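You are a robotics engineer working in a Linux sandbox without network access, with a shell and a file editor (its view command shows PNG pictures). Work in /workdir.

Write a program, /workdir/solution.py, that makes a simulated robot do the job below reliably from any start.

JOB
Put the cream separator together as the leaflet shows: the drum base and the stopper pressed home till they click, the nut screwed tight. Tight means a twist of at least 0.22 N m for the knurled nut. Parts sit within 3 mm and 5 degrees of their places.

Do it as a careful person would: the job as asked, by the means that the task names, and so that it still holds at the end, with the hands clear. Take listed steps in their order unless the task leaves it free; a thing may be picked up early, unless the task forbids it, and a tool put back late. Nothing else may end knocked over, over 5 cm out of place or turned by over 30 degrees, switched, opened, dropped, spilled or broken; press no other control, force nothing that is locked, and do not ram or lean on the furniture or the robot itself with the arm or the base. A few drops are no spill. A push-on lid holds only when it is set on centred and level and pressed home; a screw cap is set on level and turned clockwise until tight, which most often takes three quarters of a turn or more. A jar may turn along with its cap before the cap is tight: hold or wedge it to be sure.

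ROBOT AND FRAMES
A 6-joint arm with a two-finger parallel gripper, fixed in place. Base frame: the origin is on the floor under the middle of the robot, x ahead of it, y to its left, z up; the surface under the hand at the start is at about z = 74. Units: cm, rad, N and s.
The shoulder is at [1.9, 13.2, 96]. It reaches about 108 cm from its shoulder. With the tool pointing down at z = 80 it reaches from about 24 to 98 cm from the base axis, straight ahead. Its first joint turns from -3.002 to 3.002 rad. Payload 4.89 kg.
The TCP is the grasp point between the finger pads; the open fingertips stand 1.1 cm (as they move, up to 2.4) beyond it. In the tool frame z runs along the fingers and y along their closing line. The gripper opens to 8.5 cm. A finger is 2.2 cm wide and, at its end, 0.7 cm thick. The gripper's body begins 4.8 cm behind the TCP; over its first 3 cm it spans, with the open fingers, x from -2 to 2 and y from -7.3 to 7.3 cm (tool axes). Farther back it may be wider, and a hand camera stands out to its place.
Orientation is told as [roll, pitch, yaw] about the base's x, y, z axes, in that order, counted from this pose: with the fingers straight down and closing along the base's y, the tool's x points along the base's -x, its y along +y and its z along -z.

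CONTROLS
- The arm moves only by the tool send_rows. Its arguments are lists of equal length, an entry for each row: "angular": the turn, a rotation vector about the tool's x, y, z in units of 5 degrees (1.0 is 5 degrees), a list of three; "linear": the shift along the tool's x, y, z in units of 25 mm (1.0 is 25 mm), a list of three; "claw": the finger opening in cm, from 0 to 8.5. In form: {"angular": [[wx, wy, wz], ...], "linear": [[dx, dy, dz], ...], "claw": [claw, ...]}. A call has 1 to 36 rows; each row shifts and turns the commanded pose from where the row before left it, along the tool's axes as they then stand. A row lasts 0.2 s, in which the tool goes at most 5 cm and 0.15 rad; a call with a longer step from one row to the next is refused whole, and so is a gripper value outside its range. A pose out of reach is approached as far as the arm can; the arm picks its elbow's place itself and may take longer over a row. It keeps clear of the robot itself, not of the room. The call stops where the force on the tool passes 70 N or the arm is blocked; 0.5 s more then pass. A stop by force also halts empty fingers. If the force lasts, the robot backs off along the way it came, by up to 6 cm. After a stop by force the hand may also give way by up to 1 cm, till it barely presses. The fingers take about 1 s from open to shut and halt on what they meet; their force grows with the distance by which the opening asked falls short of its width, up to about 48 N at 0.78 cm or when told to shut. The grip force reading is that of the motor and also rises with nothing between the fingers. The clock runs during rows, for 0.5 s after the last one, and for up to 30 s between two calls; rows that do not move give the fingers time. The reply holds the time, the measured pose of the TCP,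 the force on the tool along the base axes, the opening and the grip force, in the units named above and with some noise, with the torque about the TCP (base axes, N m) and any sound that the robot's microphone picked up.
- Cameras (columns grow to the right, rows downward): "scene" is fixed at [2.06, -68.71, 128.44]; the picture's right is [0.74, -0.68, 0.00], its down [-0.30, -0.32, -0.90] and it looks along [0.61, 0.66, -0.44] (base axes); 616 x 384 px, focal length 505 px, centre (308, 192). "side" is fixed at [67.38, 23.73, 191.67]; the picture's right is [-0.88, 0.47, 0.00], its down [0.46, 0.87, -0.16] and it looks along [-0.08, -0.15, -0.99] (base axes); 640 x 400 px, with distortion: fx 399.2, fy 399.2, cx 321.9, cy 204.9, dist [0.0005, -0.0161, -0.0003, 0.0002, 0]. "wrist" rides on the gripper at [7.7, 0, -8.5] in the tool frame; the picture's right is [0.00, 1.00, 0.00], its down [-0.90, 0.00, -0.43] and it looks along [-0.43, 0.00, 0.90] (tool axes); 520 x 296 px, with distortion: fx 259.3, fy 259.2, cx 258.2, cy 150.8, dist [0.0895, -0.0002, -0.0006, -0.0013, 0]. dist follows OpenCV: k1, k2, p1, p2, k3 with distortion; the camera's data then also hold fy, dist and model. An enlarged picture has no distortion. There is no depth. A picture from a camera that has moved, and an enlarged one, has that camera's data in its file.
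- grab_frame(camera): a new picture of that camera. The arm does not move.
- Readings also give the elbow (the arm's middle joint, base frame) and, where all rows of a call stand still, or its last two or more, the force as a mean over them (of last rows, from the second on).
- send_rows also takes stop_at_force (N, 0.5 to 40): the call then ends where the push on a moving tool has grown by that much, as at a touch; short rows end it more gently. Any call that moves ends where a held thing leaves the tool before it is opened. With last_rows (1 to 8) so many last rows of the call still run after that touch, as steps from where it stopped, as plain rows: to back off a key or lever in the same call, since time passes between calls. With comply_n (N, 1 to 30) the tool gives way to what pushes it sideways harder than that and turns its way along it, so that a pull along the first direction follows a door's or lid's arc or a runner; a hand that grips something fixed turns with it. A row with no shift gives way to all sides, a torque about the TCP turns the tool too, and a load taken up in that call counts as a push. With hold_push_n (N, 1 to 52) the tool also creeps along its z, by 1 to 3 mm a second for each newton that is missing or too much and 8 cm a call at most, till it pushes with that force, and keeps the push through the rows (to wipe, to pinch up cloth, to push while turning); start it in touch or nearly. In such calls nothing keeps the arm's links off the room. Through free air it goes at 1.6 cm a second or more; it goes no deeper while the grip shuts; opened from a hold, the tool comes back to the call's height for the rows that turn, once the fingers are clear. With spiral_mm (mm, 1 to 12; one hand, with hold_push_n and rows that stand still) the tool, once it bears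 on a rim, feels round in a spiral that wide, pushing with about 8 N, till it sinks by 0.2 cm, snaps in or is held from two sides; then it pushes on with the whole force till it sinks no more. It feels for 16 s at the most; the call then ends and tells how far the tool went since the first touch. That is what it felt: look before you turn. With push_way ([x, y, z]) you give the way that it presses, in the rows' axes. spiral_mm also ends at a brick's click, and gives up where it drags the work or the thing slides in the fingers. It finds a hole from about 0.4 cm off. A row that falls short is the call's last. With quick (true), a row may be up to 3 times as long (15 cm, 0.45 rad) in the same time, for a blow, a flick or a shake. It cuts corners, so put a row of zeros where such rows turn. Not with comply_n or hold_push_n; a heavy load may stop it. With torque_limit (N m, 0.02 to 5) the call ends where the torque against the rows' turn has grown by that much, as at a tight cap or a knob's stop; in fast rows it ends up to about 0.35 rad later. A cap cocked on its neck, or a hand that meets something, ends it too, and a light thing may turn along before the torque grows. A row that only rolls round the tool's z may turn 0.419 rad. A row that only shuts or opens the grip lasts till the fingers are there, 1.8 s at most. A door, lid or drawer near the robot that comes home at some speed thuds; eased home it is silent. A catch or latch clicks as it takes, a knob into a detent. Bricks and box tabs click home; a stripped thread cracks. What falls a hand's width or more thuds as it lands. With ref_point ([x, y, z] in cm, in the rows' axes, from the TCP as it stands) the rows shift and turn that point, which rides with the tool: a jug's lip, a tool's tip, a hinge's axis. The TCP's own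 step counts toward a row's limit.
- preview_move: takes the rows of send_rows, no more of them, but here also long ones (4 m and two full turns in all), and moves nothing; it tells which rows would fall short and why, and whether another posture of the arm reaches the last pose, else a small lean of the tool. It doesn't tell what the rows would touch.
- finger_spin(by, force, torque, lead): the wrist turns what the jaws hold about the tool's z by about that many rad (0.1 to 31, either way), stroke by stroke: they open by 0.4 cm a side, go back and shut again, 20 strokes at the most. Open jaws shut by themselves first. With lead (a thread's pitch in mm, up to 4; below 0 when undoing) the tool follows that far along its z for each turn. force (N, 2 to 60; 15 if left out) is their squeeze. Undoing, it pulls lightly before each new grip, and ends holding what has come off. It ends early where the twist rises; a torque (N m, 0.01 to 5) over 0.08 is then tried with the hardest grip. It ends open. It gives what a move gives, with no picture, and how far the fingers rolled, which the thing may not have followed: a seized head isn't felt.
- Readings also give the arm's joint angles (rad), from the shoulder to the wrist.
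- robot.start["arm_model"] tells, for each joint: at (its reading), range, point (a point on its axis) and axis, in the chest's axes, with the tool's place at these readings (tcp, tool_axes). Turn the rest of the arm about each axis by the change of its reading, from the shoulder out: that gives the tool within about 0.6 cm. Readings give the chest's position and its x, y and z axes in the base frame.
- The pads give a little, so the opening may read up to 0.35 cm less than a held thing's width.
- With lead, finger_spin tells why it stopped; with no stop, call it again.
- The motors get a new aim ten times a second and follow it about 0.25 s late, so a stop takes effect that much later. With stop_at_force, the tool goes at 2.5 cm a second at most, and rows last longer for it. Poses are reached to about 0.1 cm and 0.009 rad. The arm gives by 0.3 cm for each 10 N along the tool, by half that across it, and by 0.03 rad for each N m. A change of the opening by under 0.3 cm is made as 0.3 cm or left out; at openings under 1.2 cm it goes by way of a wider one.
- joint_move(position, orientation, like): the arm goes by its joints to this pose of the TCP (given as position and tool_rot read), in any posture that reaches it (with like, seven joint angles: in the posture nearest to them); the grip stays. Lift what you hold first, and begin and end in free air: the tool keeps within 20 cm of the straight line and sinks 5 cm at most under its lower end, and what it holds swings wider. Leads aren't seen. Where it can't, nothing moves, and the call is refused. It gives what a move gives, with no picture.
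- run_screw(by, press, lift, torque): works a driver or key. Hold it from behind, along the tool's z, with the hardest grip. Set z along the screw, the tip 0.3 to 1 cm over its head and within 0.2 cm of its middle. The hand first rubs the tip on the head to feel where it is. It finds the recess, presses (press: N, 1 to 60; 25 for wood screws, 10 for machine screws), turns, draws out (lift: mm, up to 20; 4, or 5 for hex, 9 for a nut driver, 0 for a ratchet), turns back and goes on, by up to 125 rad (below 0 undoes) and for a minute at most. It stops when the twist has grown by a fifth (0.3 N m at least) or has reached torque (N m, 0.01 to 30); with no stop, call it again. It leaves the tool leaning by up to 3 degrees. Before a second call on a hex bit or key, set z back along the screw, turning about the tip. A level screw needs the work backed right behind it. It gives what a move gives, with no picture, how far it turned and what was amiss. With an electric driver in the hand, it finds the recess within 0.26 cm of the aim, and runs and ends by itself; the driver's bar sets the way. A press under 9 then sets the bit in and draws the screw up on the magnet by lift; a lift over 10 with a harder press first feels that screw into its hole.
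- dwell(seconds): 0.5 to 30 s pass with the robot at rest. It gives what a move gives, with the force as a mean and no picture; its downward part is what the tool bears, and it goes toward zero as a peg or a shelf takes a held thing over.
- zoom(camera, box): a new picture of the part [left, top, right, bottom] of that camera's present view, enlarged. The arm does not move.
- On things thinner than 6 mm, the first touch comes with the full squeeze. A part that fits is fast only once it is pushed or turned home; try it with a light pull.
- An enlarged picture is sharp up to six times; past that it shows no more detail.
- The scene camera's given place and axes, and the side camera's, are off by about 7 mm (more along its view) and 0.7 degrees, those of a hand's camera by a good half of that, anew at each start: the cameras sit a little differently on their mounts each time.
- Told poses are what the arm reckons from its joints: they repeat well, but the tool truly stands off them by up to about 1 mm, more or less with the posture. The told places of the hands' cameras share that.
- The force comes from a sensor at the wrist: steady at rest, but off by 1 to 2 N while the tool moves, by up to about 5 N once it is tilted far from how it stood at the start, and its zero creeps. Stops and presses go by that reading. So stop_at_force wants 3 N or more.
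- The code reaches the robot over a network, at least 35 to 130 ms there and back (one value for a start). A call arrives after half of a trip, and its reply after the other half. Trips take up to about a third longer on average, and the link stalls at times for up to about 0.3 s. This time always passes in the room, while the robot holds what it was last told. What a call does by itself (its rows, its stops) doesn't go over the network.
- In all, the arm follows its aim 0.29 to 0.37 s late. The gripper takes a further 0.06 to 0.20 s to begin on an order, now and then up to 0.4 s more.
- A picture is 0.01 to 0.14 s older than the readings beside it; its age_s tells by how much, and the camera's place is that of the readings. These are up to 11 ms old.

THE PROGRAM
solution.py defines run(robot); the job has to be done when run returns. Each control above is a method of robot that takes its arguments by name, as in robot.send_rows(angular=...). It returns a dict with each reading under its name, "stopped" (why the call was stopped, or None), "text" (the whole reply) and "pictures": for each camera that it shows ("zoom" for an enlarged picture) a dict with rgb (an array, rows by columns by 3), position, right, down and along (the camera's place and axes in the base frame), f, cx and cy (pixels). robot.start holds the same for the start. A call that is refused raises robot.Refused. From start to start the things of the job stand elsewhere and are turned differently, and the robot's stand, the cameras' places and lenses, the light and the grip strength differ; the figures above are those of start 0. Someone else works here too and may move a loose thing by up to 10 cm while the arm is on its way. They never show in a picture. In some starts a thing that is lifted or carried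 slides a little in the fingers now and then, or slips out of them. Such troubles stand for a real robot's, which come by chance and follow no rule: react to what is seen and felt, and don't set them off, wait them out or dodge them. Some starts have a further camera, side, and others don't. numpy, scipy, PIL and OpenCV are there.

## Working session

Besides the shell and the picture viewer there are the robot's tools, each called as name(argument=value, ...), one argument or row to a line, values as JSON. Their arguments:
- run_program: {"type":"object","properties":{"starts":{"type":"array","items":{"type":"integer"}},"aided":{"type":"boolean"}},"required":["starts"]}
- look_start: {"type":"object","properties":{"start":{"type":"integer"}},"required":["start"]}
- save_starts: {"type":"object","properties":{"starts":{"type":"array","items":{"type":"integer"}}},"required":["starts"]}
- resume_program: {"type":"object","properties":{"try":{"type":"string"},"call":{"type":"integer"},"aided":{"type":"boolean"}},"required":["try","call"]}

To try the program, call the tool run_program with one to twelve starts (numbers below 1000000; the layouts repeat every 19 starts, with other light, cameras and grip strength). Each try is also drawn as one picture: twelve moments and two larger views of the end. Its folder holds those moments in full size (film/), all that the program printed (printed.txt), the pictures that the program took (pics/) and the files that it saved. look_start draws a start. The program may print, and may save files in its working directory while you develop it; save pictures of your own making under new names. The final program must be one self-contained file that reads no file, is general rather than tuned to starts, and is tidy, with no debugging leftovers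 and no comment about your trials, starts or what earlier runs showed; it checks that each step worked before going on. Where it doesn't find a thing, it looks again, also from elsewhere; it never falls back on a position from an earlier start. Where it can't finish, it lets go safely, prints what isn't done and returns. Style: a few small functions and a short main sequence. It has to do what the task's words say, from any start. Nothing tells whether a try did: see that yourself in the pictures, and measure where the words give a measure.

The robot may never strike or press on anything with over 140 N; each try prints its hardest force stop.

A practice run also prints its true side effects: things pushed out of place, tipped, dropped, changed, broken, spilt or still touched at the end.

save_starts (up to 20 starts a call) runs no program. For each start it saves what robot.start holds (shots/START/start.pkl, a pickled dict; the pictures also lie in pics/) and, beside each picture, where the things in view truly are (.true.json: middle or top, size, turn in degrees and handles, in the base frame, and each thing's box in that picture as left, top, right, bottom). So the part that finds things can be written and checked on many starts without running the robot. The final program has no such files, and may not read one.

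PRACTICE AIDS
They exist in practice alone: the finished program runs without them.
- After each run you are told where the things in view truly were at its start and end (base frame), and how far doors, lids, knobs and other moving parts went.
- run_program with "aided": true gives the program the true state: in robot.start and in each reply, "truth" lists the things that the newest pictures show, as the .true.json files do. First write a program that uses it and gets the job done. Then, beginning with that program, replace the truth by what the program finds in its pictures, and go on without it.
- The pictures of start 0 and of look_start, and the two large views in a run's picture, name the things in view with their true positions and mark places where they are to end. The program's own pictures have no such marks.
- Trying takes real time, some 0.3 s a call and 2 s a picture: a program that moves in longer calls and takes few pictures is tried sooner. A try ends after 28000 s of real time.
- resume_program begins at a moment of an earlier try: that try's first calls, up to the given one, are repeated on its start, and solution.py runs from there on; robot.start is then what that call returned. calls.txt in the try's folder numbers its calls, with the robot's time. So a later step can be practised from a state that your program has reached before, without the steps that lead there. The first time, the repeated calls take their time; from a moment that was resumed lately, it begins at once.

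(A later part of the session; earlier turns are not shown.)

```bash
cd /workdir && cat src/a_arm.py src/b_eye.py
```

```text
"""Assembles the cream separator. Units: cm, rad, N. Poses are 4x4 matrices in the base frame."""
import contextlib
import itertools
from collections import namedtuple
from types import SimpleNamespace

import cv2
import numpy as np
from scipy import ndimage
from scipy.spatial.transform import Rotation

UP = np.array([0.0, 0.0, 1.0])
FINGERS_DOWN = np.diag([-1.0, 1.0, -1.0, 1.0])


class Trouble(Exception):
    """A step did not work out."""


# ---------------------------------------------------------------- geometry

def pose(at=(0, 0, 0), yaw=0.0, pitch=0.0, roll=0.0):
    T = np.eye(4)
    T[:3, :3] = Rotation.from_euler("xyz", [roll, pitch, yaw]).as_matrix()
    T[:3, 3] = at
    return T


def tool_pose(at, yaw=0.0, pitch=0.0, roll=0.0):
    return pose(at, yaw, pitch, roll) @ FINGERS_DOWN


def nudge(step):
    """The pose for a shift (first three numbers) and a rotation vector (last three)."""
    T = pose(step[:3])
    T[:3, :3] = Rotation.from_rotvec(step[3:]).as_matrix()
    return T


def twist(T):
    return np.r_[T[:3, 3], Rotation.from_matrix(T[:3, :3]).as_rotvec()]


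def shifted(T, by):
    return pose(by) @ T


def raised(T, by):
    return shifted(T, by * UP)


def drawn_back(T, by):
    return T @ pose((0, 0, -by))


def apply(T, points):
    return np.asarray(points, float) @ T[:3, :3].T + T[:3, 3]


def inverse(T):
    return np.linalg.inv(T)


def unit(v):
    return v / np.maximum(np.linalg.norm(v, axis=-1, keepdims=True), 1e-12)


def wrap(angle):
    return (angle + np.pi) % (2 * np.pi) - np.pi


def lean(T):
    """Angle between a pose's z axis and the vertical."""
    return np.arccos(np.clip(T[2, 2], -1, 1))


def heading(T):
    return np.arctan2(T[1, 0], T[0, 0])


def apart(A, B):
    """Horizontal distance between two poses."""
    return np.linalg.norm(A[:2, 3] - B[:2, 3])


def tip_reach(width):
    """How far the fingertips stand beyond the TCP at this opening."""
    return np.interp(width, [0, 1.2, 2.5, 4, 5.5, 7, 8.5], [2.41, 2.45, 2.41, 2.27, 2.03, 1.66, 1.1])


# ---------------------------------------------------------------- arm

class Arm:
    FLANGE, WRIST_LINK, SIDESTEP, UPPER, FORE = 24.2, 10.0, 13.4, 42.5, 39.2

    def __init__(self, robot):
        self.robot = robot
        self.shoulder = np.add(robot.start["chest position"], robot.start["arm_model"]["point"][0])
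        self.claw = min(robot.start["width"], 8.5)
        self.heard = ""
        self.read(robot.start)
        self.aim = self.T

    def read(self, reply):
        roll, pitch, yaw = reply["tool_rot"]
        self.T = tool_pose(reply["position"], yaw, pitch, roll)
        self.width = reply["width"]
        self.force = np.array(reply.get("mean force", reply["force"]), float)
        self.reply = reply
        self.heard += reply["text"]
        return reply

    def posture(self, T):
        """Where the arm's joints stand for a tool pose, and whether it is in easy reach."""
        x, y, z, at = T[:3].T
        wrist = at - self.FLANGE * z
        off = wrist - self.shoulder
        radius = np.hypot(*off[:2])
        swing = np.arctan2(off[1], off[0]) - np.arcsin(min(self.SIDESTEP / radius, 1))
        ahead, left = np.array([np.cos(swing), np.sin(swing), 0]), np.array([-np.sin(swing), np.cos(swing), 0])
        link = unit(np.cross(z, left))
        knuckle = wrist - self.WRIST_LINK * link
        span = knuckle - self.SIDESTEP * left - self.shoulder
        length = np.linalg.norm(span)
        rise = np.arctan2(span[2], span @ ahead) + np.arccos(
            np.clip((self.UPPER ** 2 + length ** 2 - self.FORE ** 2) / (2 * self.UPPER * length), -1, 1))
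        spin = np.arctan2(y @ link, -x @ link)
        elbow = self.shoulder + self.UPPER * (np.cos(rise) * ahead + np.sin(rise) * UP)
        return SimpleNamespace(
            swing=swing, spin=spin, chain=[elbow, self.shoulder + span, knuckle, wrist],
            ok=18 < length < self.UPPER + self.FORE - 1 and span @ ahead > 12 and abs(spin) < 2.9 and abs(z @ left) < 0.9)

    def angles(self, T):
        """Yaw, pitch and roll of a tool pose, with the yaw counted within the wrist's travel."""
        roll, pitch, yaw = Rotation.from_matrix((T @ FINGERS_DOWN)[:3, :3]).as_euler("xyz")
        stand = self.posture(T)
        return np.array([stand.swing - stand.spin + wrap(yaw - stand.swing + stand.spin), pitch, roll])

    @property
    def yaw(self):
        return self.angles(self.aim)[0]

    def way(self, A, B, step, swing=0.13):
        """Evenly spaced poses from A (left out) to B."""
        a, b = np.r_[A[:3, 3], self.angles(A)], np.r_[B[:3, 3], self.angles(B)]
        count = int(np.ceil(max(np.linalg.norm((b - a)[:3]) / step, np.abs((b - a)[3:]).sum() / swing, 1)))
        return [tool_pose(q[:3], *q[3:]) for q in np.linspace(a, b, count + 1)[1:]]

    def follow(self, poses, **options):
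        """Sends the poses as rows; returns why the arm stopped early, or None."""
        steps = [twist(inverse(A) @ B) for A, B in zip([self.aim] + poses, poses)]
        for first in range(0, len(steps), 36):
            batch = np.array(steps[first:first + 36])
            reply = self.read(self.robot.send_rows(
                linear=(batch[:, :3] / 2.5).tolist(), angular=(np.degrees(batch[:, 3:]) / 5).tolist(),
                claw=[float(self.claw)] * len(batch), **options))
            if reply["stopped"]:
                self.aim = self.T
                return reply["stopped"]
        self.aim = self.T if "hold_push_n" in options else poses[-1]
        return None

    def move(self, *goals, step=4.0):
        """Goes through the goals in free air and comes to rest. Tells whether it ended right at the last one."""
        poses = [self.aim]
        for goal in goals:
            poses += self.way(poses[-1], goal, step) + [goal]
        stopped = self.follow(poses[1:] + [goals[-1]])
        if stopped:
            raise Trouble("the arm was stopped on its way: " + stopped)
        error = twist(inverse(self.aim) @ self.T)
        close = np.linalg.norm(error[:3]) < 0.09 and np.linalg.norm(error[3:]) < 0.008
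        self.aim = self.aim @ nudge(error * (0.3 if close else 1))
        return close

    def settle(self, *goals, step=4.0):
        """A move that takes out its remaining error."""
        self.move(*goals, step=step) or self.move(goals[-1]) or self.move(goals[-1])

    def feel(self, goal, force=5.0, step=0.5):
        """Goes toward the goal until something is touched; tells whether it was."""
        return bool(self.follow(self.way(self.aim, goal, step) + [goal] * 2, stop_at_force=force))

    def press(self, force, rows=8, **options):
        """Pushes straight down with this force for a while."""
        return self.follow([self.aim] * rows, hold_push_n=force, push_way=(-self.aim[2, :3]).tolist(), **options)

    def grip(self, claw):
        self.claw = float(np.clip(claw, 0, 8.5))
        self.follow([self.aim])
        return self.width

    def rest(self, seconds=0.6):
        self.read(self.robot.dwell(seconds=seconds))


# ---------------------------------------------------------------- camera

class View:
    """An undistorted picture of the wrist camera."""

    def __init__(self, picture, eye):
        self.eye, self.rgb, self.f = eye, picture["rgb"], picture["f"]
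        self.centre = np.array([picture["cx"], picture["cy"]]) - 0.5
        self.told = camera_pose(picture)
        self.tool, self.width = eye.arm.T, eye.arm.width
        smooth = cv2.GaussianBlur(np.sqrt(self.rgb.astype(np.float32) / 255), (0, 0), 0.8)
        self.gradient = [cv2.Sobel(smooth, cv2.CV_32F, *order) / 8 for order in ((1, 0), (0, 1))]
        self.cache = {}

    @property
    def T(self):
        return self.told @ self.eye.correction

    def project(self, points):
        local = apply(inverse(self.T), points)
        return local[..., :2] / np.maximum(local[..., 2:], 1e-3) * self.f + self.centre

    def pixels_per_cm(self, point):
        return self.f / np.linalg.norm(point - self.T[:3, 3])

    def inside(self, uv, margin=2):
        return np.all((uv > margin) & (uv < np.array(self.rgb.shape[1::-1]) - 1 - margin), axis=-1)

    def trace(self, points, tangents):
        """Pixels and picture normals of points on edges."""
        uv = self.project(points)
        along = unit(self.project(points + 0.01 * tangents) - uv)
        return uv, along[..., ::-1] * [1, -1]

    def contrast(self, uv, normals):
        """Strength of the edge with the given normal at each pixel (rows of pixels, one normal a row)."""
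        gx, gy = (cv2.remap(g, uv.astype(np.float32), None, cv2.INTER_LINEAR) for g in self.gradient)
        nx, ny = normals[:, None, :1], normals[:, None, 1:]
        return np.maximum(np.linalg.norm(gx * nx + gy * ny, axis=-1) - np.linalg.norm(gy * nx - gx * ny, axis=-1), 0)

    def edge_offsets(self, uv, normals, reach):
        """How far along each normal the nearest clear edge lies; NaN where there is none."""
        t = np.arange(-reach - 0.5, reach + 0.6, 0.5)
        strength = self.contrast(uv[:, None] + t[:, None] * normals[:, None], normals)
        low, mid, high = strength[:, :-2], strength[:, 1:-1], strength[:, 2:]
        peaks = (mid >= low) & (mid > high) & (mid > 0.006)
        rows, best = np.arange(len(uv)), (peaks * np.sqrt(mid) * (1 - 0.6 * (t[1:-1] / t[-1]) ** 2)).argmax(1)
        low, mid, high = low[rows, best], mid[rows, best], high[rows, best]
        offsets = t[best + 1] + 0.25 * (low - high) / np.minimum(low - 2 * mid + high, -1e-9)
        return np.where(peaks[rows, best], offsets, np.nan)

    def edge_maps(self, slack):
        """Thin edges sorted into eight directions, each spread over `slack` pixels."""
        if slack not in self.cache:
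            gx, gy = self.gradient
            xx, yy, xy = (gx * gx).sum(2), (gy * gy).sum(2), (gx * gy).sum(2)
            angle, size = 0.5 * np.arctan2(2 * xy, xx - yy), np.sqrt(np.hypot(xx - yy, 2 * xy))
            v, u = np.indices(size.shape, dtype=np.float32)
            beside = [cv2.remap(size, u + s * np.cos(angle), v + s * np.sin(angle), cv2.INTER_LINEAR) for s in (-1, 1)]
            strength = np.clip(size / 0.02 - 0.2, 0, 1) * (size >= np.maximum(*beside))
            spread = np.ones((2 * slack + 1,) * 2, np.uint8)
            self.cache[slack] = np.stack([cv2.GaussianBlur(cv2.dilate(
                strength * (np.cos(2 * angle - k * np.pi / 4) > 0.75), spread), (0, 0), 0.7 * slack) for k in range(8)])
            self.cache[slack][:, [0, -1]] = self.cache[slack][:, :, [0, -1]] = 0
        return self.cache[slack]

    def pixels(self, points, shifts):
        """Row and column of the points, for each of the shifts."""
        back = inverse(self.T)
        x, y, z = np.float32(apply(back, points).T[:, None]) + np.float32(back[:3, :3] @ shifts.T)[..., None]
        return tuple(np.int32(self.f * q / z + (c + 0.5)).clip(0, n - 1)
                     for q, c, n in zip((y, x), self.centre[::-1], self.rgb.shape))

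    def edge_scores(self, points, tangents, shifts, step):
        """For each shift (rows) and point (columns), how well an edge there lies on one of the picture."""
        maps = self.edge_maps(max(1, int(round(0.5 * step * self.pixels_per_cm(points.mean(0))))))
        normals = self.trace(points, tangents)[1]
        bins = np.round(np.arctan2(normals[:, 1], normals[:, 0]) * 8 / np.pi).astype(int) % 8
        return maps[(bins, *self.pixels(points, shifts))]

    def tint(self, colour):
        """The pixels of a colour, judged against the wood of the table."""
        if colour not in self.cache:
            red, green, blue = np.log(cv2.GaussianBlur(self.rgb.astype(np.float32), (0, 0), 0.7) + 4).transpose(2, 0, 1)
            warm, sunny = red - green, green - blue
            wood = (warm > 0.09) & (warm < 0.45) & (sunny > 0.01) & (sunny < 0.45)
            light, glow, brown = (v - np.median(v[wood] if wood.mean() > 0.05 else v) for v in (green, red, red - blue))
            grey = (warm > -0.13) & (np.abs(sunny) < 0.23) & ((warm < 0.13) | (brown < -0.15))
            bluish = (warm < -0.12) & (sunny < -0.2)
            self.cache.update(
                wood=wood, blue=bluish, red=(warm > 0.42) & (sunny < 0.2), yellow=(sunny > 0.45) & (sunny - warm > 0.3),
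                pale=grey & (light > -0.25), white=grey & (light > 0.33), dark=(glow < -0.35) & (brown < -0.17) & ~bluish)
        return self.cache[colour]

    def share_of(self, colour, points):
        """The share of the points that show in this colour."""
        uv = self.project(points)
        u, v = np.round(uv[self.inside(uv)]).astype(int).T
        return self.tint(colour)[v, u].sum() / max(len(u), 1)

    def share_round(self, colour, points, reach):
        """The share of this colour in a band round the points' outline, `reach` cm wide."""
        uv = np.int32(self.project(points).clip(-2000, 2000))
        band, outline = np.zeros(self.rgb.shape[:2], np.uint8), cv2.convexHull(uv)
        cv2.polylines(band, [outline], True, 1, int(2 * reach * self.pixels_per_cm(points.mean(0))) + 1)
        cv2.fillPoly(band, [outline], 0)
        return self.tint(colour)[band > 0].sum() / max(band.sum(), 1)

    def behind_fingers(self, points):
        """Which points the gripper hides."""
        eye, local = apply(inverse(self.tool), self.T[:3, 3]), apply(inverse(self.tool), points)
        hidden = np.zeros(len(points), bool)
        for x in np.linspace(-1.3, 1.3, 6):
            part = (x - eye[0]) / np.minimum(local[:, 0] - eye[0], -1e-6)
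            at = eye + part[:, None] * (local - eye)
            back, out = tip_reach(self.width) - at[:, 2], np.abs(at[:, 1]) - self.width / 2
            thickness = np.interp(back, [1.2, 1.8, 4, 6], [0.9, 1.7, 2.4, 7])
            hidden |= (part < 1) & (back > -0.15) & (out > -0.08) & (out < thickness)
        return hidden


def camera_pose(picture):
    T = pose(picture["position"])
    T[:3, :3] = Rotation.from_matrix(np.array([picture["right"], picture["down"], picture["along"]]).T).as_matrix()
    return T


class Eye:
    """The wrist camera, with the correction of its told mounting."""

    def __init__(self, arm):
        self.arm, self.lens = arm, arm.robot.start["pictures"]["wrist"]
        self.size = np.array(self.lens["rgb"].shape[1::-1])
        self.mount = inverse(arm.T) @ camera_pose(self.lens)
        self.correction = np.eye(4)

    def zoom(self, box):
        reply = self.arm.robot.zoom(camera="wrist", box=[int(round(b)) for b in box])
        return View(reply["pictures"]["zoom"], self)

    def close_up(self, points):
        """The largest sharp picture that holds the points."""
        local = apply(inverse(self.arm.T @ self.mount @ self.correction), points)
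        uv = local[:, :2] / np.maximum(local[:, 2:], 1) * self.lens["f"] + [self.lens["cx"], self.lens["cy"]]
        low, high = np.clip(uv.min(0), 0, self.size), np.clip(uv.max(0), 0, self.size)
        span = self.size * np.clip(((high - low) / self.size).max(), 1 / 6, 1)
        corner = np.clip((low + high - span) / 2, 0, self.size - span)
        return self.zoom(np.r_[corner, corner + span])

    def wide(self):
        """The part of the picture that the fingers leave free."""
        return self.zoom(np.r_[0.2, 0, 0.8, 0.6] * np.tile(self.size, 2))

    def aimed(self, target, distance, yaw, slant):
        """The tool pose that puts the target in the middle of the wide picture, seen at a slant from the vertical."""
        sight = self.mount[:3, :3] @ unit(np.array([0, -0.24, 1]))
        T = tool_pose((0, 0, 0), yaw, np.arctan2(-sight[0], sight[2]) - slant)
        return shifted(T, target - apply(T, self.mount[:3, 3] + distance * sight))
```

```bash
cd /workdir && cat src/c_shapes.py src/f_plan.py
```

```text
# ---------------------------------------------------------------- the parts' shapes

class Shape:
    """A turned part. `outline` lists its section as (radius, height) from the foot; corners marked with a third
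    number show as edges: 1 for a circle, 2 for the flank up to the next corner, 3 for both. `wires` are further
    straight edges, and `annex` is a shape that is fixed to it, with its pose."""

    CELL, PAD, SIDES = 0.025, 8, (-1, 1)

    def __init__(self, colour, outline, wires=(), annex=None):
        self.section = np.array([corner[:2] for corner in outline], float)
        marks = [corner[2] if len(corner) > 2 else 0 for corner in outline]
        self.circles = self.section[[m in (1, 3) for m in marks]]
        self.flanks = [self.section[i:i + 2] for i, m in enumerate(marks) if m in (2, 3)]
        self.colour, self.wires, self.annex = colour, wires, annex
        self.radius, self.height = np.abs(self.section).max(0)
        self.middle, self.bound = np.array([0, 0, self.height / 2]), np.hypot(self.radius, self.height / 2)
        self.skin = np.concatenate([ring(r, z, int(6 + 3 * abs(r)))[0] for a, b in zip(self.section, self.section[1:])
                                    for r, z in np.linspace(a, b, int(np.linalg.norm(b - a) / 0.7) + 3)[1:-1]])
        self.corner = np.array([-self.radius, 0]) - self.PAD
        solid = np.zeros(np.int_((np.array([self.height, 2 * self.radius]) + 2 * self.PAD) / self.CELL), np.uint8)
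        for side in self.SIDES:
            cv2.fillPoly(solid, [np.round((self.section * [side, 1] - self.corner) / self.CELL).astype(np.int32)], 1)
        outer, inner = (cv2.distanceTransform(mask, cv2.DIST_L2, 5) for mask in (1 - solid, solid))
        self.field = self.CELL * (outer - inner)

    def section_distance(self, across, height):
        rows, columns = (np.int_((value - low) / self.CELL + 0.5).clip(0, n - 1)
                         for value, low, n in zip((height, across), self.corner[::-1], self.field.shape))
        return self.field[rows, columns]

    def body_distance(self, points):
        return self.section_distance(np.hypot(points[..., 0], points[..., 1]), points[..., 2])

    def distance(self, points):
        """Distance from the part's surface, below zero inside; the points are in the part's frame."""
        gap = self.body_distance(points)
        return np.minimum(gap, self.annex[0].distance(apply(inverse(self.annex[1]), points))) if self.annex else gap

    def hides(self, points, eye):
        """Which points the part covers, seen from the eye; all in the part's frame."""
        sight, length = unit(eye - points), np.linalg.norm(eye - points, axis=1)
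        nearest = ((self.middle - points) * sight).sum(1)
        near = np.linalg.norm(points + nearest.clip(0, length)[:, None] * sight - self.middle, axis=1) < self.bound
        entry = np.maximum(nearest[near] - self.bound, 0.12)
        steps = (entry[:, None] + np.arange(0, 2 * self.bound, 0.1)).clip(0, length[near, None])
        near[near] = (self.body_distance(points[near, None] + sight[near, None] * steps[..., None]) < -0.06).any(1)
        if self.annex:
            back = inverse(self.annex[1])
            near |= self.annex[0].hides(apply(back, points), apply(back, eye))
        return near

    def edges(self, eye):
        """Points and tangents of the edges that show from the eye, in the part's frame."""
        lines = [ring(r, z, int(np.clip(20 * r, 28, 90))) for r, z in self.circles]
        lines += [segment(*wire) for wire in self.wires]
        for (r0, z0), (r1, z1) in self.flanks:
            cosine = (r0 + (eye[2] - z0) * (r1 - r0) / (z1 - z0)) / max(np.hypot(*eye[:2]), 1e-6)
            for side in (-1, 1) if abs(cosine) < 0.95 else ():
                angle = np.arctan2(eye[1], eye[0]) + side * np.arccos(cosine)
                lines.append(segment(*[(r * np.cos(angle), r * np.sin(angle), z) for r, z in ((r0, z0), (r1, z1))]))
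        if self.annex:
            annex, T = self.annex
            points, tangents = annex.edges(apply(inverse(T), eye))
            lines.append((apply(T, points), tangents @ T[:3, :3].T))
        points, tangents = (np.concatenate(column) for column in zip(*lines))
        shown = ~self.hides(points, eye)
        return points[shown], tangents[shown]

    def hull(self, margin=0.0):
        """Points round the part, in its frame."""
        points = [ring(r + margin, z, 12)[0] for r, z in self.section]
        return np.concatenate(points + ([apply(self.annex[1], self.annex[0].hull(margin))] if self.annex else []))


class Board(Shape):
    """Something with the same section (x, height) all across its width."""

    SIDES = (1,)

    def __init__(self, outline, width, annex=None):
        super().__init__(None, outline, annex=annex)
        self.half = width / 2
        self.bound = np.hypot(self.bound, self.half)
        self.wires = [((x, -self.half, z), (x, self.half, z)) for x, z in self.circles]
        self.wires += [np.insert(flank, 1, y, axis=1) for flank in self.flanks for y in (-self.half, self.half)]
        self.circles = self.flanks = ()

    def body_distance(self, points):
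        return np.maximum(self.section_distance(points[..., 0], points[..., 2]), np.abs(points[..., 1]) - self.half)


def ring(radius, z, count):
    angle = np.linspace(0, 2 * np.pi, count, endpoint=False)
    return (np.c_[radius * np.cos(angle), radius * np.sin(angle), np.full(count, z)],
            np.c_[-np.sin(angle), np.cos(angle), np.zeros(count)])


def segment(a, b, spacing=0.15):
    a, b = np.array(a, float), np.array(b, float)
    count = int(np.clip(np.linalg.norm(b - a) / spacing, 3, 120))
    return np.linspace(a, b, count + 2)[1:-1], np.tile(unit(b - a), (count, 1))


def spout(colour, shoulder, length):
    pipe = Shape(colour, [(0, 0), (0.9, 0, 2), (0.9, length, 1), (0, length)])
    top = [(5.39, 0, 1), (4.99, 0), (4.99, 0.6, 1), (4.78, 0.79, 1), (4.47, 0.79, 1), (4.47, -0.2), (4.26, -0.4, 1),
           (4.26, -0.6), (5.1, -0.6)]
    outline = [(5.1, 0), (5.39, 0, 3)] + [(r, shoulder + z, *mark) for r, z, *mark in top]
    return Shape(colour, outline, annex=(pipe, pose((5.4, 0, shoulder - 1.6), 0, np.radians(96))))


SHAPES = {
    "leaflet": Board([(-7.5, 0), (-7.5, 0.5, 3), (7.5, 26.5, 1), (7.5, 0)], 42),
    "peg board": Board([(-16.3, 0), (-16.3, 0.9, 3), (16.3, 0.9, 1), (16.3, 0)], 16),
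    "peg": Shape(None, [(0, 0), (0.9, 0), (0.9, 4.3), (0, 4.3)]),
    "rack": Board([
        (-11, 0), (-11, 0.8, 3), (-2.3, 0.8), (-2.3, 1.68, 1), (-1.7, 1.68, 1), (-1.7, 0.8, 2), (1.7, 0.8),
        (1.7, 1.68, 1), (2.3, 1.68, 1), (2.3, 0.8, 2), (4, 0.8, 1), (4, 0)], 8,
        annex=(Shape(None, [(0, 0), (1.4, 0), (1.4, 3, 1), (0.6, 3, 1), (0, 3)]), pose((-8.5, 0, 0)))),
    "lugs": Board([(-1.15, 0), (-1.15, 0.35, 3), (1.15, 0.35, 1), (1.15, 0)], 17.5),
    "housing": Shape("pale", [
        (0, 0), (6.8, 0), (6.75, 1.5), (5.65, 7.4), (5.4, 7.8), (4.99, 7.8), (4.99, 8.47, 1), (4.78, 8.66, 1),
        (4.47, 8.66, 1), (4.47, 7.8), (0.8, 7.8), (0.8, 8.36, 1), (0.5, 8.36), (0.5, 10), (0.34, 10.16, 1), (0, 10.16)]),
    "drum base": Shape("pale", [
        (0, 0), (3.8, 0), (3.79, 1.58, 1), (3.59, 1.58, 1), (3.48, 1.35), (3.48, 0.57, 1), (2.6, 0.57), (2.59, 0.76, 1),
        (1.25, 2.44, 1), (0.9, 2.44, 2), (0.9, 7.67), (0.69, 7.88, 1), (0, 7.88)]),
    "sealing ring": Shape("dark", [(2.94, 0, 1), (3.39, 0, 1), (3.39, 0.35, 1), (2.94, 0.35, 1)]),
    "cone disc": Shape("pale", [(2.7, 0), (2.87, 0.08, 3), (1.4, 2, 1), (0.95, 2, 1), (0.95, 1.75), (1.3, 1.75)]),
    "top disc": Shape("white", [
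        (2.7, 0), (2.87, 0.05, 3), (1.4, 1.92, 3), (1.4, 2.79, 1), (0.95, 2.79, 1), (0.95, 1.75), (1.3, 1.75)]),
    "hood": Shape("pale", [
        (3.1, 0), (3.4, 0, 2), (3.39, 2.79, 3), (1.8, 4.9, 3), (1.8, 6, 1), (0.95, 6, 1), (0.95, 4.8), (3.1, 2.5)]),
    "nut": Shape("yellow", [(0.91, 0), (1.68, 0, 3), (1.68, 1.24, 1), (0.91, 1.24, 1)]),
    "skim milk spout": spout("blue", 4.97, 5.9),
    "cream spout": spout("pale", 3.39, 4.42),
    "float chamber": Shape("red", [
        (0, 0), (5.39, 0, 3), (5.38, 3.79, 1), (5.15, 3.79), (5.05, 3.68, 1), (5.05, 1.32), (2.9, 1.32), (2.9, 1.88, 1),
        (2.7, 1.88), (2.5, 1.33, 1), (0.48, 1.31, 1), (0, 1.31)]),
    "float": Shape("yellow", [(0, 0), (2.4, 0.12, 3), (2.39, 1.42, 1), (2.24, 1.57, 1), (0, 1.57)]),
    "milk bowl": Shape("pale", [
        (0, 0), (5, 0), (5.4, 1), (7.99, 3.9), (7.99, 6.99, 1), (7.62, 6.98, 1), (7.62, 4.02, 1), (5.18, 1.2, 1),
        (1.09, 1.2), (1.09, 2.81, 1), (0.75, 2.82, 1), (0.62, 2.6), (0.62, 0.5), (0, 0.5)]),
    "stopper": Shape("dark", [
        (0, 0), (0.37, 0, 1), (0.59, 0.22, 3), (0.59, 6.45), (1, 6.45, 1), (1.2, 6.65, 3), (1.2, 8.2, 1), (1, 8.4, 1),
        (0, 8.4)]),
}


# ---------------------------------------------------------------- planning grasps and routes

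Grip = namedtuple("Grip", "offset height low width opening tilts by_pipe inside",
                  defaults=[(0, 12, -12, 24, -24, 36, -36), False, False])
Grip.__doc__ = """How a part, or its pipe, is held: the jaws' distance from its axis, the heights of the contact and of
the fingertips over its foot, its width there, the opening to come with, and the tool's possible tilts about the closing
line in degrees. A grip from inside spreads the fingers' corners in the part's hole."""
ASLANT = [sign * tilt for tilt in (45, 55, 65, 80, 115, 120, 125, 135) for sign in (1, -1)]
ENDWISE = [sign * tilt for tilt in (20, 26, 33, 40, 60, 90) for sign in (1, -1)]
GRIPS = {  # by these a part is set on; the first is preferred
    "drum base": [Grip(0, 6.9, 5.9, 1.8, 4.5)],
    "sealing ring": [Grip(3.14, 0.17, -0.15, 0.45, 1.7, (42,))],
    "cone disc": [Grip(0, 0.03, -0.4, 5.6, 6.9, (0,)), Grip(0, 1.38, 1.38, 0.62, 0, (42,), inside=True)],
    "top disc": [Grip(0, 0.03, -0.4, 5.6, 6.9, (0,)), Grip(0, 2.4, 1.95, 2.8, 4.2)],
    "hood": [Grip(0, 2.1, 1.2, 6.8, 8.3), Grip(0, 5.5, 5.05, 3.6, 5.5)],
    "nut": [Grip(0, 0.7, 0.25, 3.36, 5.3, (0,))],
    "skim milk spout": [Grip(4.67, 5.4, 5.1, 0.6, 1.8)],
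    "cream spout": [Grip(4.67, 3.82, 3.52, 0.6, 1.8)],
    "float chamber": [Grip(5.21, 3.1, 2.3, 0.4, 1.8)],
    "float": [Grip(0, 1.1, 0.75, 4.8, 6.2)],
    "milk bowl": [Grip(7.77, 6, 5, 0.4, 2)],
    "stopper": [Grip(0, 7, None, 2.38, 3.7, (45, -45, 56, -56, 67, -67, 34, -34, 88, -88, 115, -115))],
}
SPARE_GRIPS = {  # by these a part is only righted or moved
    "drum base": [Grip(0, height, None, 1.8, 3.5, ASLANT) for height in (3.8, 5.5)],
    "cone disc": [Grip(0, 0.1, None, 5.6, 7.2, ASLANT)],
    "top disc": [Grip(0, 0.1, None, 5.6, 7.2, ASLANT)],
    "hood": [Grip(0, 1.9, None, 6.8, 8.4, ASLANT)],
    "nut": [Grip(0, 0.9, None, 3.36, 5, ASLANT)],
    "skim milk spout": [Grip(0, 3.5, None, 1.8, 3.5, ENDWISE, True), Grip(5.25, 0.8, None, 0.35, 2, ASLANT)],
    "cream spout": [Grip(0, 2.4, None, 1.8, 3.5, ENDWISE, True), Grip(5.25, 0.8, None, 0.35, 2, ASLANT)],
    "float chamber": [Grip(5.21, 2.8, None, 0.4, 2, ASLANT)],
    "float": [Grip(0, 1, None, 4.8, 6.4, ASLANT)],
    "stopper": [Grip(0, height, None, 1.2, 2.4, (85, -85, 65, -65)) for height in (5, 3.5, 2)],
}
HOVER, TALLEST, REGRASP = 6.0, 8.0, 7.0
Plan = namedtuple("Plan", "cost grip grasp goal")


def pinch(grip, tilt):
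    """The tool's pose for a grip at the origin that closes along y. A tilted finger bears with its lower corner."""
    if grip.low is None:
        return drawn_back(tool_pose((0, 0, grip.height), 0, tilt), tip_reach(grip.width) - 1)
    rise, slope, sign = grip.height - grip.low, max(abs(tilt), 1e-6), np.copysign(1, tilt)
    corner = min(rise / np.sin(slope), 2.2) / np.cos(slope) / 2 - rise * np.tan(slope)
    return tool_pose((sign * corner, 0, grip.low), 0, tilt) @ pose((sign * 1.1, 0, -tip_reach(grip.width)))


def grasps(part, grip, table):
    """The tool's possible poses in the part's frame, each with a cost."""
    corners = [(x, y * (grip.opening / 2 + 0.7), tip_reach(grip.width)) for x in (-1.1, 1.1) for y in (-1, 1)]
    frame = part.shape.annex[1] if grip.by_pipe else np.eye(4)
    for tilt, side, azimuth in itertools.product(grip.tilts, {-grip.offset, grip.offset}, range(0, 360, 15)):
        grasp = frame @ pose(yaw=np.radians(azimuth)) @ shifted(pinch(grip, np.radians(tilt)), (0, side, 0))
        T = part.T @ grasp
        too_deep = max(table + 0.05 - apply(T, corners)[:, 2].min(), 0) / max(-T[2, 2], 0.01)
        if T[2, 2] < -0.4 and too_deep < (0.9 if tilt else 0.2):
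            if grip in GRIPS[part.name]:
                awkward = 2 * GRIPS[part.name].index(grip)
                awkward += 0.05 * abs(abs(tilt) - grip.tilts[0]) + 2 * (tilt * grip.tilts[0] < 0)
            else:
                awkward = 1 + T[2, 2]
            yield drawn_back(grasp, too_deep), awkward + 3 * abs(T[2, 1]) + too_deep * (1 if grip.low is None else 10)


def hand_balls(width):
    """Balls (x, y, z, radius) in the tool frame that cover the hand and its camera."""
    tip, half = tip_reach(width), width / 2
    jaw = [(x, half + 0.35, tip - 0.35, 0.35) for x in (-0.8, 0, 0.8)]
    jaw += [(x, half + 0.7, tip - back, 0.65) for x in (-0.5, 0.5) for back in (1.3, 2.2, 3.1)]
    jaw += [(x, half + 1.6, -2.4, 1.3) for x in (-0.7, 0.7)] + [(x, min(half + 3, 5.7), -4.4, 1.7) for x in (-0.4, 0.4)]
    jaw += [(0, y, z, 2.3) for y in (0, 2.5, 4.2 + 0.3 * half) for z in (-6.9, -8.8)] + [(0, 0.6, -10, 2.5)]
    body = [(0, 0, z, 4.2) for z in (-12, -15, -18, -21, -24)] + [(8, 0, -10, 2.6), (5, 0, -11, 2), (-4.2, 0, -10, 2.5)]
    return np.array(jaw + [(x, -y, z, r) for x, y, z, r in jaw] + body)


def gaps(centres, radii, things):
    """For each row of balls, its least distance from the things."""
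    gap = np.full(centres.shape[:-1], 9.0)
    for thing in things:
        near = np.linalg.norm(centres - thing.middle, axis=-1) < thing.shape.bound + 12
        if near.any():
            gap[near] = np.minimum(gap[near], thing.distance(centres[near]))
    return (gap - radii).min(-1)


def room(arm, bench, poses, balls, but=None):
    """For each tool pose, the clearance of the balls and of the arm from the things and from the walls that may stand
    behind and beside the table (-9 out of reach), and the height of the lowest ball over the table."""
    stands = [arm.posture(T) for T in poses]
    links = [np.r_[np.linspace(*stand.chain[:2], 6), stand.chain[2:]] for stand in stands]
    centres = np.concatenate([[apply(T, balls[:, :3]) for T in poses], links], axis=1)
    radii = np.r_[balls[:, 3], np.full(len(links[0]), 6.0)]
    inside = np.minimum((bench.edges[1] - centres[..., :2]).min(-1), centres[..., 1] - bench.edges[0, 1])
    gap = np.minimum(gaps(centres, radii, bench.but(but)), (inside + 1.5 - radii).min(1))
    return np.where([stand.ok for stand in stands], gap, -9), (centres[..., 2] - radii).min(1) - bench.table


def crowding(gap, least, ample):
    """The cost of a clearance."""
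    return np.inf if gap < least else 3 * max(1 - gap / ample, 0) ** 2


def free_grasps(arm, bench, part, grips, shunned):
    """The grasps that have room where the part lies, as plans without a goal, the cheapest first."""
    plans = []
    for grip in grips:
        balls = hand_balls(grip.opening)
        for grasp, cost in grasps(part, grip, bench.table):
            T = part.T @ grasp
            poses = [T, drawn_back(T, 2), drawn_back(T, HOVER), raised(T, 4), raised(T, TALLEST + 2)]
            gap, lowest = room(arm, bench, poses, balls, part)
            own = gaps(np.array([apply(drawn_back(T, back), balls[:, :3]) for back in (0, 1, 2)]), balls[:, 3], [part])
            cost += crowding(gap.min(), 0.05, 2) + 0.15 * abs(arm.angles(T)[0] - arm.yaw)
            if lowest.min() > -0.1 and own.min() > -0.2 and cost < np.inf:
                tried = sum(np.abs(twist(inverse(T) @ old)).max() < 0.7 for old in shunned)
                plans.append(Plan(cost + 2 * tried, grip, grasp, None))
    return sorted(plans, key=lambda plan: plan.cost)


def way_down(part, grasp, balls):
    """How a part in this grasp can be left on the table: right way up, else tipped so little that it falls that way,
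    else toppled. Returns a cost, the pose in which it is let go and the pose in which it will rest."""
    shape, spin = part.shape, pose(yaw=-np.arctan2(grasp[1, 2], grasp[0, 2]))
    home, hull, balance = LYING.get(part.name, 0), shape.hull(), int(np.degrees(np.arctan2(shape.radius, shape.height / 2)))
    ways = [(0, home, home)] + [(0.5 + 7 * (tip / balance) ** 3, tip, home) for tip in range(15, balance - 3, 3)]
    for cost, tip, rest in ways + [(7 + tip / 90, tip, tip) for tip in TOPPLED.get(part.name, ())]:
        T = tipped(shape, tip) @ spin
        T = raised(T, max(-apply(T, hull)[:, 2].min(), 0))
        if (T @ grasp)[2, 2] < -0.3 and (apply(T @ grasp, balls[:, :3])[:, 2] - balls[:, 3]).min() > -0.45:
            return cost, T, tipped(shape, rest) @ spin
    return np.inf, None, None


def plan_grasp(arm, bench, part, goals, shunned=()):
    """The cheapest grasp that has room both where the part lies and at one of its goals. Failing that, a costly
    one without a goal, by which the part can be righted or moved to a better place. None if it can't be taken at all."""
    plans, best = free_grasps(arm, bench, part, GRIPS[part.name], shunned), Plan(np.inf, None, None, None)
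    for plan in plans:
        for goal in goals if plan.cost < best.cost else ():
            if plan.grip.inside:
                goal = raised(goal, bench.top() + 0.1 - plan.grip.low - goal[2, 3])
            T = goal @ plan.grasp
            above = raised(T, max(bench.top() + 2 - goal[2, 3], 2))
            gap = room(arm, bench, [T, above, drawn_back(T, HOVER)], hand_balls(plan.grip.opening), part)[0]
            cost = plan.cost + crowding(gap.min(), -0.3, 1) + 2 * max(abs(arm.posture(T).spin) - 2.2, 0)
            cost += 0.15 * abs(arm.angles(T)[0] - arm.angles(part.T @ plan.grasp)[0])
            if cost < best.cost:
                best = plan._replace(cost=cost, goal=goal)
    if best.cost > REGRASP:
        for plan in plans + free_grasps(arm, bench, part, SPARE_GRIPS.get(part.name, ()), shunned):
            cost = REGRASP + plan.cost
            cost += way_down(part, plan.grasp, hand_balls(plan.grip.opening))[0] if cost < best.cost else 0
            if cost < best.cost:
                best = plan._replace(cost=cost)
    return best if best.cost < np.inf else None


def plan_put_down(arm, bench, held, balls, goals_of):
    """The pose in which to let the held part go on a free spot of the table, so that it is easy to take again."""
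    grasp, spots, choices = inverse(held.T), bench.spots(4, 15), []
    _, tip, rest = way_down(held, grasp, hand_balls(arm.width + 1.1))
    spots = spots[gaps(spots[:, None] + UP, 0, bench.things) > min(held.shape.bound + 3, 8)]
    for yaw in np.radians(range(0, 360, 45)) if tip is not None else ():
        gap, lowest = room(arm, bench, [pose(spot, yaw) @ tip @ grasp for spot in spots], balls)
        gap = np.where(lowest > -0.9, gap, -9).clip(None, 5)
        best = np.argmax(gap - 0.02 * np.linalg.norm(spots - bench.stack[0].T[:3, 3], axis=1))
        if gap[best] > 0:
            part = held.moved(pose(spots[best], yaw) @ rest)
            plan = plan_grasp(arm, bench, part, goals_of(part))
            choices.append((crowding(gap[best], 0, 5) + (plan.cost if plan else 30), pose(spots[best], yaw) @ tip))
    if not choices:
        raise Trouble(f"there is no way to set the {held.name} down")
    return min(choices, key=lambda choice: choice[0])[1]


def plan_route(arm, bench, goal, balls):
    """Waypoints that take the hand up, across over everything on the table, and down to the goal. A hand that can't
    get across at its tilt is set upright on the way."""
    def cost(first, second, upright):
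        ends = [shifted(arm.aim, first), shifted(goal, second)]
        waypoints = [ends[0], *(tool_pose(T[:3, 3], arm.angles(T)[0]) for T in ends * upright), ends[1]]
        legs = [arm.way(A, B, 2.5) for A, B in zip([arm.aim] + waypoints, waypoints + [goal])]
        gap, lowest = room(arm, bench, [arm.aim] + sum(legs, []), balls)
        across = slice(len(legs[0]), -len(legs[-1]))
        low = max(TALLEST + 1.5 - lowest[across].min(), 0)
        tight = crowding(gap.min(), min(gap[0], gap[-1], 0.5) - 0.3, 1) + 10 * crowding(gap[across].min(), 0, 3)
        return tight + 3 * low + 0.1 * (np.linalg.norm(first) + np.linalg.norm(second)), waypoints

    best = (np.inf, None)
    rises = sorted(itertools.product((0, 2, 5, 9, 14, 20, 27), repeat=2), key=sum)
    detours = np.random.default_rng(0).uniform((-20, -20, 0), (15, 20, 25), (150, 2, 3))
    for upright in (False, True):
        for first, second in [np.outer(pair, UP) for pair in rises] + list(detours):
            if 0.1 * (np.linalg.norm(first) + np.linalg.norm(second)) < best[0]:
                best = min(best, cost(first, second, upright), key=lambda route: route[0])
        if best[1]:
            return best[1]
    raise Trouble("there is no free way for the hand")
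```

```bash
cd /workdir && ls runs/041_start113 runs/041_start113/pics | head -80; cat runs/041_start113/printed.txt; cat dev/hook.py; cat build.sh final.sh; cat dev/dv.py
```

```text
runs/041_start113:
calls.txt
film
film.png
pics
printed.txt
solution.py

runs/041_start113/pics:
000_scene.json
000_scene.png
000_side.json
000_side.png
000_wrist.json
000_wrist.png
004_zoom.json
004_zoom.png
006_zoom.json
006_zoom.png
009_zoom.json
009_zoom.png
011_zoom.json
011_zoom.png
014_zoom.json
014_zoom.png
016_zoom.json
016_zoom.png
019_zoom.json
019_zoom.png
021_zoom.json
021_zoom.png
024_zoom.json
024_zoom.png
026_zoom.json
026_zoom.png
029_zoom.json
029_zoom.png
031_zoom.json
031_zoom.png
034_zoom.json
034_zoom.png
036_zoom.json
036_zoom.png
039_zoom.json
039_zoom.png
041_zoom.json
041_zoom.png
044_zoom.json
044_zoom.png
046_zoom.json
046_zoom.png
049_zoom.json
049_zoom.png
051_zoom.json
051_zoom.png
054_zoom.json
054_zoom.png
056_zoom.json
056_zoom.png
059_zoom.json
059_zoom.png
061_zoom.json
061_zoom.png
064_zoom.json
064_zoom.png
066_zoom.json
066_zoom.png
069_zoom.json
069_zoom.png
071_zoom.json
071_zoom.png
073_zoom.json
073_zoom.png
076_zoom.json
076_zoom.png
081_zoom.json
081_zoom.png
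083_zoom.json
083_zoom.png
086_zoom.json
Going over it again, as the drum base is not where it was.
Going over it again, as the drum base is not to be seen.
Going over it again, as the drum base is not to be seen.
Going over it again, as the drum base is not to be seen.
Stopped, as the drum base is not to be seen. Not put on: drum base, sealing ring, cone disc, cone disc, cone disc, cone disc, cone disc, cone disc, cone disc, top disc, hood, nut, skim milk spout, cream spout, float chamber, float, milk bowl, stopper.


# ---- dev hooks
import pickle, time
from PIL import Image
_N = [0]
import builtins
def _out(*a):
    with open('notes.txt','a') as f: builtins.print(*a, file=f)
def print(*a): _out(*a); builtins.print(*[str(x)[:110] for x in a])
_KNOWN = ('t','position','tool_rot','force','wrist_torque','width','grip_force','joint angles','elbow','chest position','chest axes','mean force')
def ps(T): return np.r_[T[:3,3], np.degrees(T[:2,2]), np.degrees(heading(T))].round(2).tolist()
def snap(tag, view, things=(), cover=()):
    im = (255*(view.rgb/255.)**0.8).astype('uint8')
    for th in things:
        p, t = visible_edges(view, th, cover)
        if not len(p): continue
        uv, n = view.trace(p, t); off = view.edge_offsets(uv, n, 3); tol=max(.7,.02*view.pixels_per_cm(th.middle))
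        for q, o in zip(uv, off): cv2.circle(im, tuple(np.round(q).astype(int).tolist()), 1, (0,255,0) if abs(o) < tol else (255,0,255), -1)
    _N[0] += 1
    cv2.putText(im, '%d %s' % (_N[0], tag), (4, 16), 0, 0.5, (255, 255, 0), 1)
    Image.fromarray(im).save('d%03d.jpg' % _N[0], quality=88)
def dump(v): return dict(rgb=v.rgb, f=v.f, centre=v.centre, told=v.told, tool=v.tool, width=v.width)
def _fmt(a):
    if isinstance(a, Arm):
        r = a.reply
        return '[t%.0f F%s w%.2f %s %s]' % (r['t'], r['force'], r['width'], (r['stopped'] or '').replace('the force on the tool changed by as much as was asked','touch').replace('stopped in row ','')[:50], [l[:110] for l in r['text'].split('\n') if l.split(':')[0] not in _KNOWN and not l.startswith(('joints allow', 'stopped'))] or '')
    if isinstance(a, (float, np.floating)): return '%.2f' % a
    if isinstance(a, np.ndarray): return str(a.round(4).tolist())
    return str(a)
def note(tag, *a):
    if a and isinstance(a[0], list) and len(a) == 5:
        views, seen, share, cover, was = a
        _LOG.append((tag, seen.name, seen.T, [(v.number, v.tool, v.width) for v in views], [(c.name, c.T) for c in cover], share, views[0].eye.correction if views else None)); pickle.dump(_LOG, open('fits.pkl', 'wb'))
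        for v in views: snap(tag + ' ' + seen.name + ' %.2f' % share, v, [seen], cover)
        _out('#%d' % _N[0], tag, seen.name, '%.2f' % share, 'd', (seen.T[:3,3]-was.T[:3,3]).round(2).tolist(), 'rot', np.degrees(twist(seen.T @ inverse(was.T))[3:]).round(1).tolist())
    elif tag == 'bench':
        w = a[0]
        _out('corr', twist(w.eye.correction).round(4).tolist(), 'housing', ps(w.bench.stack[0].T), 'loose', len(w.bench.loose), 'edges', (w.bench.edges-w.bench.stack[0].T[:2,3]).round().ravel().tolist(), 't', w.arm.reply['t'])
        pickle.dump(dict(corr=w.eye.correction, table=w.bench.table, shoulder=w.arm.shoulder, aim=w.arm.aim, **{k: [(t.name, t.T) for t in getattr(w.bench, k)] for k in ('fixtures', 'loose', 'stack')}), open('bench.pkl', 'wb'))
    else:
        _out('  ', tag, *map(_fmt, a))
_LOG, _Z, _zoom = [], [0], Eye.zoom
def _counted(self, box):
    v = _zoom(self, box); v.number = _Z[0]; _Z[0] += 1
    return v
Eye.zoom = _counted
#!/bin/bash
# dev build: sources + hooks (+ an experiment)
cd /workdir; cat src/*.py dev/hook.py "$@" > solution.py; python3 -c "exec(open('solution.py').read())"
#!/bin/bash
# the clean build: the sources without their note(...) lines
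cd /workdir; cat src/*.py | grep -v '^ *note(' > solution.py; python3 -c "exec(open('solution.py').read())"
"""offline helpers"""
import pickle, sys, glob, time
from types import SimpleNamespace as NS
from PIL import Image
for f in sorted(glob.glob('/workdir/src/[a-y]_*.py')): exec(compile(open(f).read(), f, 'exec'))
def note(*a): pass
def mkview(pic, T, width, corr=None):
    eye = NS(arm=NS(T=T, width=width), correction=np.eye(4) if corr is None else corr)
    return View(pic, eye)
def draw(view, things, scale=2, gamma=0.8, cover=()):
    im = cv2.resize((255*(view.rgb/255.)**gamma).astype('uint8'), None, fx=scale, fy=scale, interpolation=cv2.INTER_CUBIC)
    for th in things:
        p, t = visible_edges(view, th, cover)
        if not len(p): continue
        uv, n = view.trace(p, t); off = view.edge_offsets(uv, n, 3); tol=max(.7,.02*view.pixels_per_cm(th.middle))
        for q, o in zip(uv, off): cv2.circle(im, tuple(np.round((q+.5)*scale-.5).astype(int).tolist()), 1, (0,255,0) if abs(o) < tol else (255,0,255), -1)
    return im
def sheet(ims, out='/workdir/pics/a.png', cols=3):
    h=max(i.shape[0] for i in ims); w=max(i.shape[1] for i in ims); M=np.zeros((h*((len(ims)+cols-1)//cols), w*cols, 3),'uint8')
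    for k,i in enumerate(ims): M[k//cols*h:k//cols*h+i.shape[0], k%cols*w:k%cols*w+i.shape[1]]=i
    Image.fromarray(M).save(out)
def ps(T): return np.r_[T[:3,3], np.degrees(T[:2,2]), np.degrees(heading(T))].round(2).tolist()
import json
TN={'drum hood':'hood','yellow float':'float'}
def true_pose(t):
    n=TN.get(t['name'],t['name']); yaw=np.radians(t['yaw']); c=np.array(t['centre'],float); c[2]=t['foot_top_z'][0]
    off={'skim milk spout':3.0,'cream spout':2.25}.get(n,0); c[:2]-=off*np.array([np.cos(yaw),np.sin(yaw)])
    return n,pose(c,yaw)
def start_view(s):
    d=pickle.load(open(f'/workdir/shots/{s}/start.pkl','rb')); p=dict(d['pictures']['wrist'])
    K=np.array([[p['f'],0,p['cx']],[0,p['fy'],p['cy']],[0,0,1]]); p['rgb']=cv2.undistort(p['rgb'],K,p['dist'])
    return mkview(p,tool_pose(d['position'],*d['tool_rot'][::-1]),8.5),[true_pose(t) for t in json.load(open(f'/workdir/shots/{s}/pics/000_wrist.true.json'))['things']]
def load_survey(s, run='019'):
    d=pickle.load(open(f'/workdir/runs/{run}_start{s}/log.pkl','rb')); eye=NS(arm=NS(T=None,width=8.5),correction=np.eye(4)); views=[]
    for v in d['views']:
        eye.arm.T=v['tool']; t=v['told']
        views.append(View(dict(rgb=v['rgb'],f=v['f'],cx=v['centre'][0]+.5,cy=v['centre'][1]+.5,position=t[:3,3],right=t[:3,0],down=t[:3,1],along=t[:3,2]),eye))
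    return views, eye
def truth(s):
    out=[]
    for cam in ('side','scene','wrist'):
        try: ts=json.load(open(f'/workdir/shots/{s}/pics/000_{cam}.true.json'))['things']
        except Exception: continue
        for t in ts:
            n,T=true_pose(t)
            if not any(n==m and apart(T,U)<1 for m,U in out): out.append((n,T))
    return out
def load_pics(run, corr=None):
    """the zoom pictures of a run, with the tool pose from the nominal mount"""
    eye=NS(arm=NS(T=None,width=8.5),correction=np.eye(4) if corr is None else corr); out=[]
    st=pickle.load(open('/workdir/shots/0/start.pkl','rb')); mount=inverse(tool_pose(st['position'],*st['tool_rot'][::-1]))@camera_pose(st['pictures']['wrist'])
    for f in sorted(glob.glob(f'/workdir/runs/{run}/pics/*_zoom.json')):
        p=json.load(open(f)); p['rgb']=np.array(Image.open(f[:-4]+'png').convert('RGB')); eye.arm.T=camera_pose(p)@inverse(mount); out.append(View(p,eye))
    return out,eye
def undump(v, eye):
    eye.arm.T=v['tool']; eye.arm.width=v['width']; t=v['told']
    return View(dict(rgb=v['rgb'],f=v['f'],cx=v['centre'][0]+.5,cy=v['centre'][1]+.5,position=t[:3,3],right=t[:3,0],down=t[:3,1],along=t[:3,2]),eye)
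def new_eye(corr=None): return NS(arm=NS(T=None,width=8.5),correction=np.eye(4) if corr is None else corr)
def offline_worker(path):
    st=pickle.load(open('/workdir/shots/0/start.pkl','rb')); w=Worker(NS(start=st)); d=pickle.load(open(path,'rb')); w.bench.table=d['table']; H=d['stack'][0][1][:2,3]; w.bench.edges=np.array([H+(-22,-70),H+(48,70)]); w.arm.shoulder=d['shoulder']
    for k in ('fixtures','loose','stack'): setattr(w.bench,k,[Thing(n,T) for n,T in d[k]])
    return w
```

View /workdir/runs/041_start113/film.png

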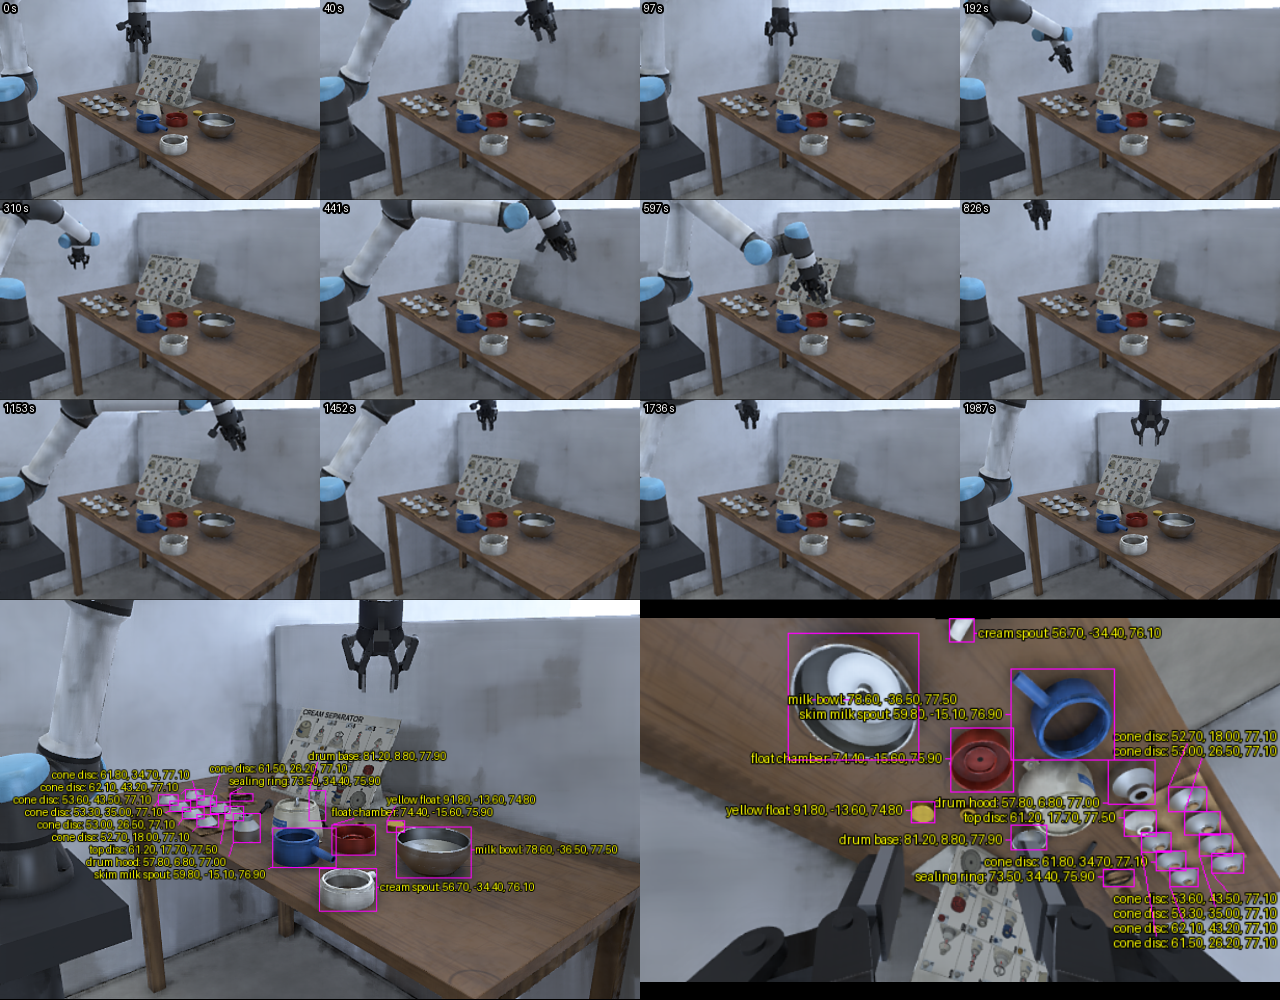

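```bash
cd /workdir && ls runs/041_start113/pics/*zoom.png | wc -l; python3 mont.py pics/a.png 6 0.55 $(ls runs/041_start113/pics/*zoom.png | head -42); cat mont.py; nproc
```

```text
356
import sys
from PIL import Image, ImageDraw
def mont(files,out,cols=3,scale=1.0,label=True):
    ims=[Image.open(f).convert('RGB') for f in files]
    w=int(max(i.size[0] for i in ims)*scale);h=int(max(i.size[1] for i in ims)*scale)
    M=Image.new('RGB',(w*cols,h*((len(ims)+cols-1)//cols)))
    for i,im in enumerate(ims):
        im=im.resize((int(im.size[0]*scale),int(im.size[1]*scale)),Image.LANCZOS)
        if label: ImageDraw.Draw(im).text((3,3),files[i].split('/')[-1][:-4],fill=(255,255,0))
        M.paste(im,((i%cols)*w,(i//cols)*h))
    M.save(out)
if __name__=='__main__':
    mont(sys.argv[4:],sys.argv[1],int(sys.argv[2]),float(sys.argv[3]))
2
```

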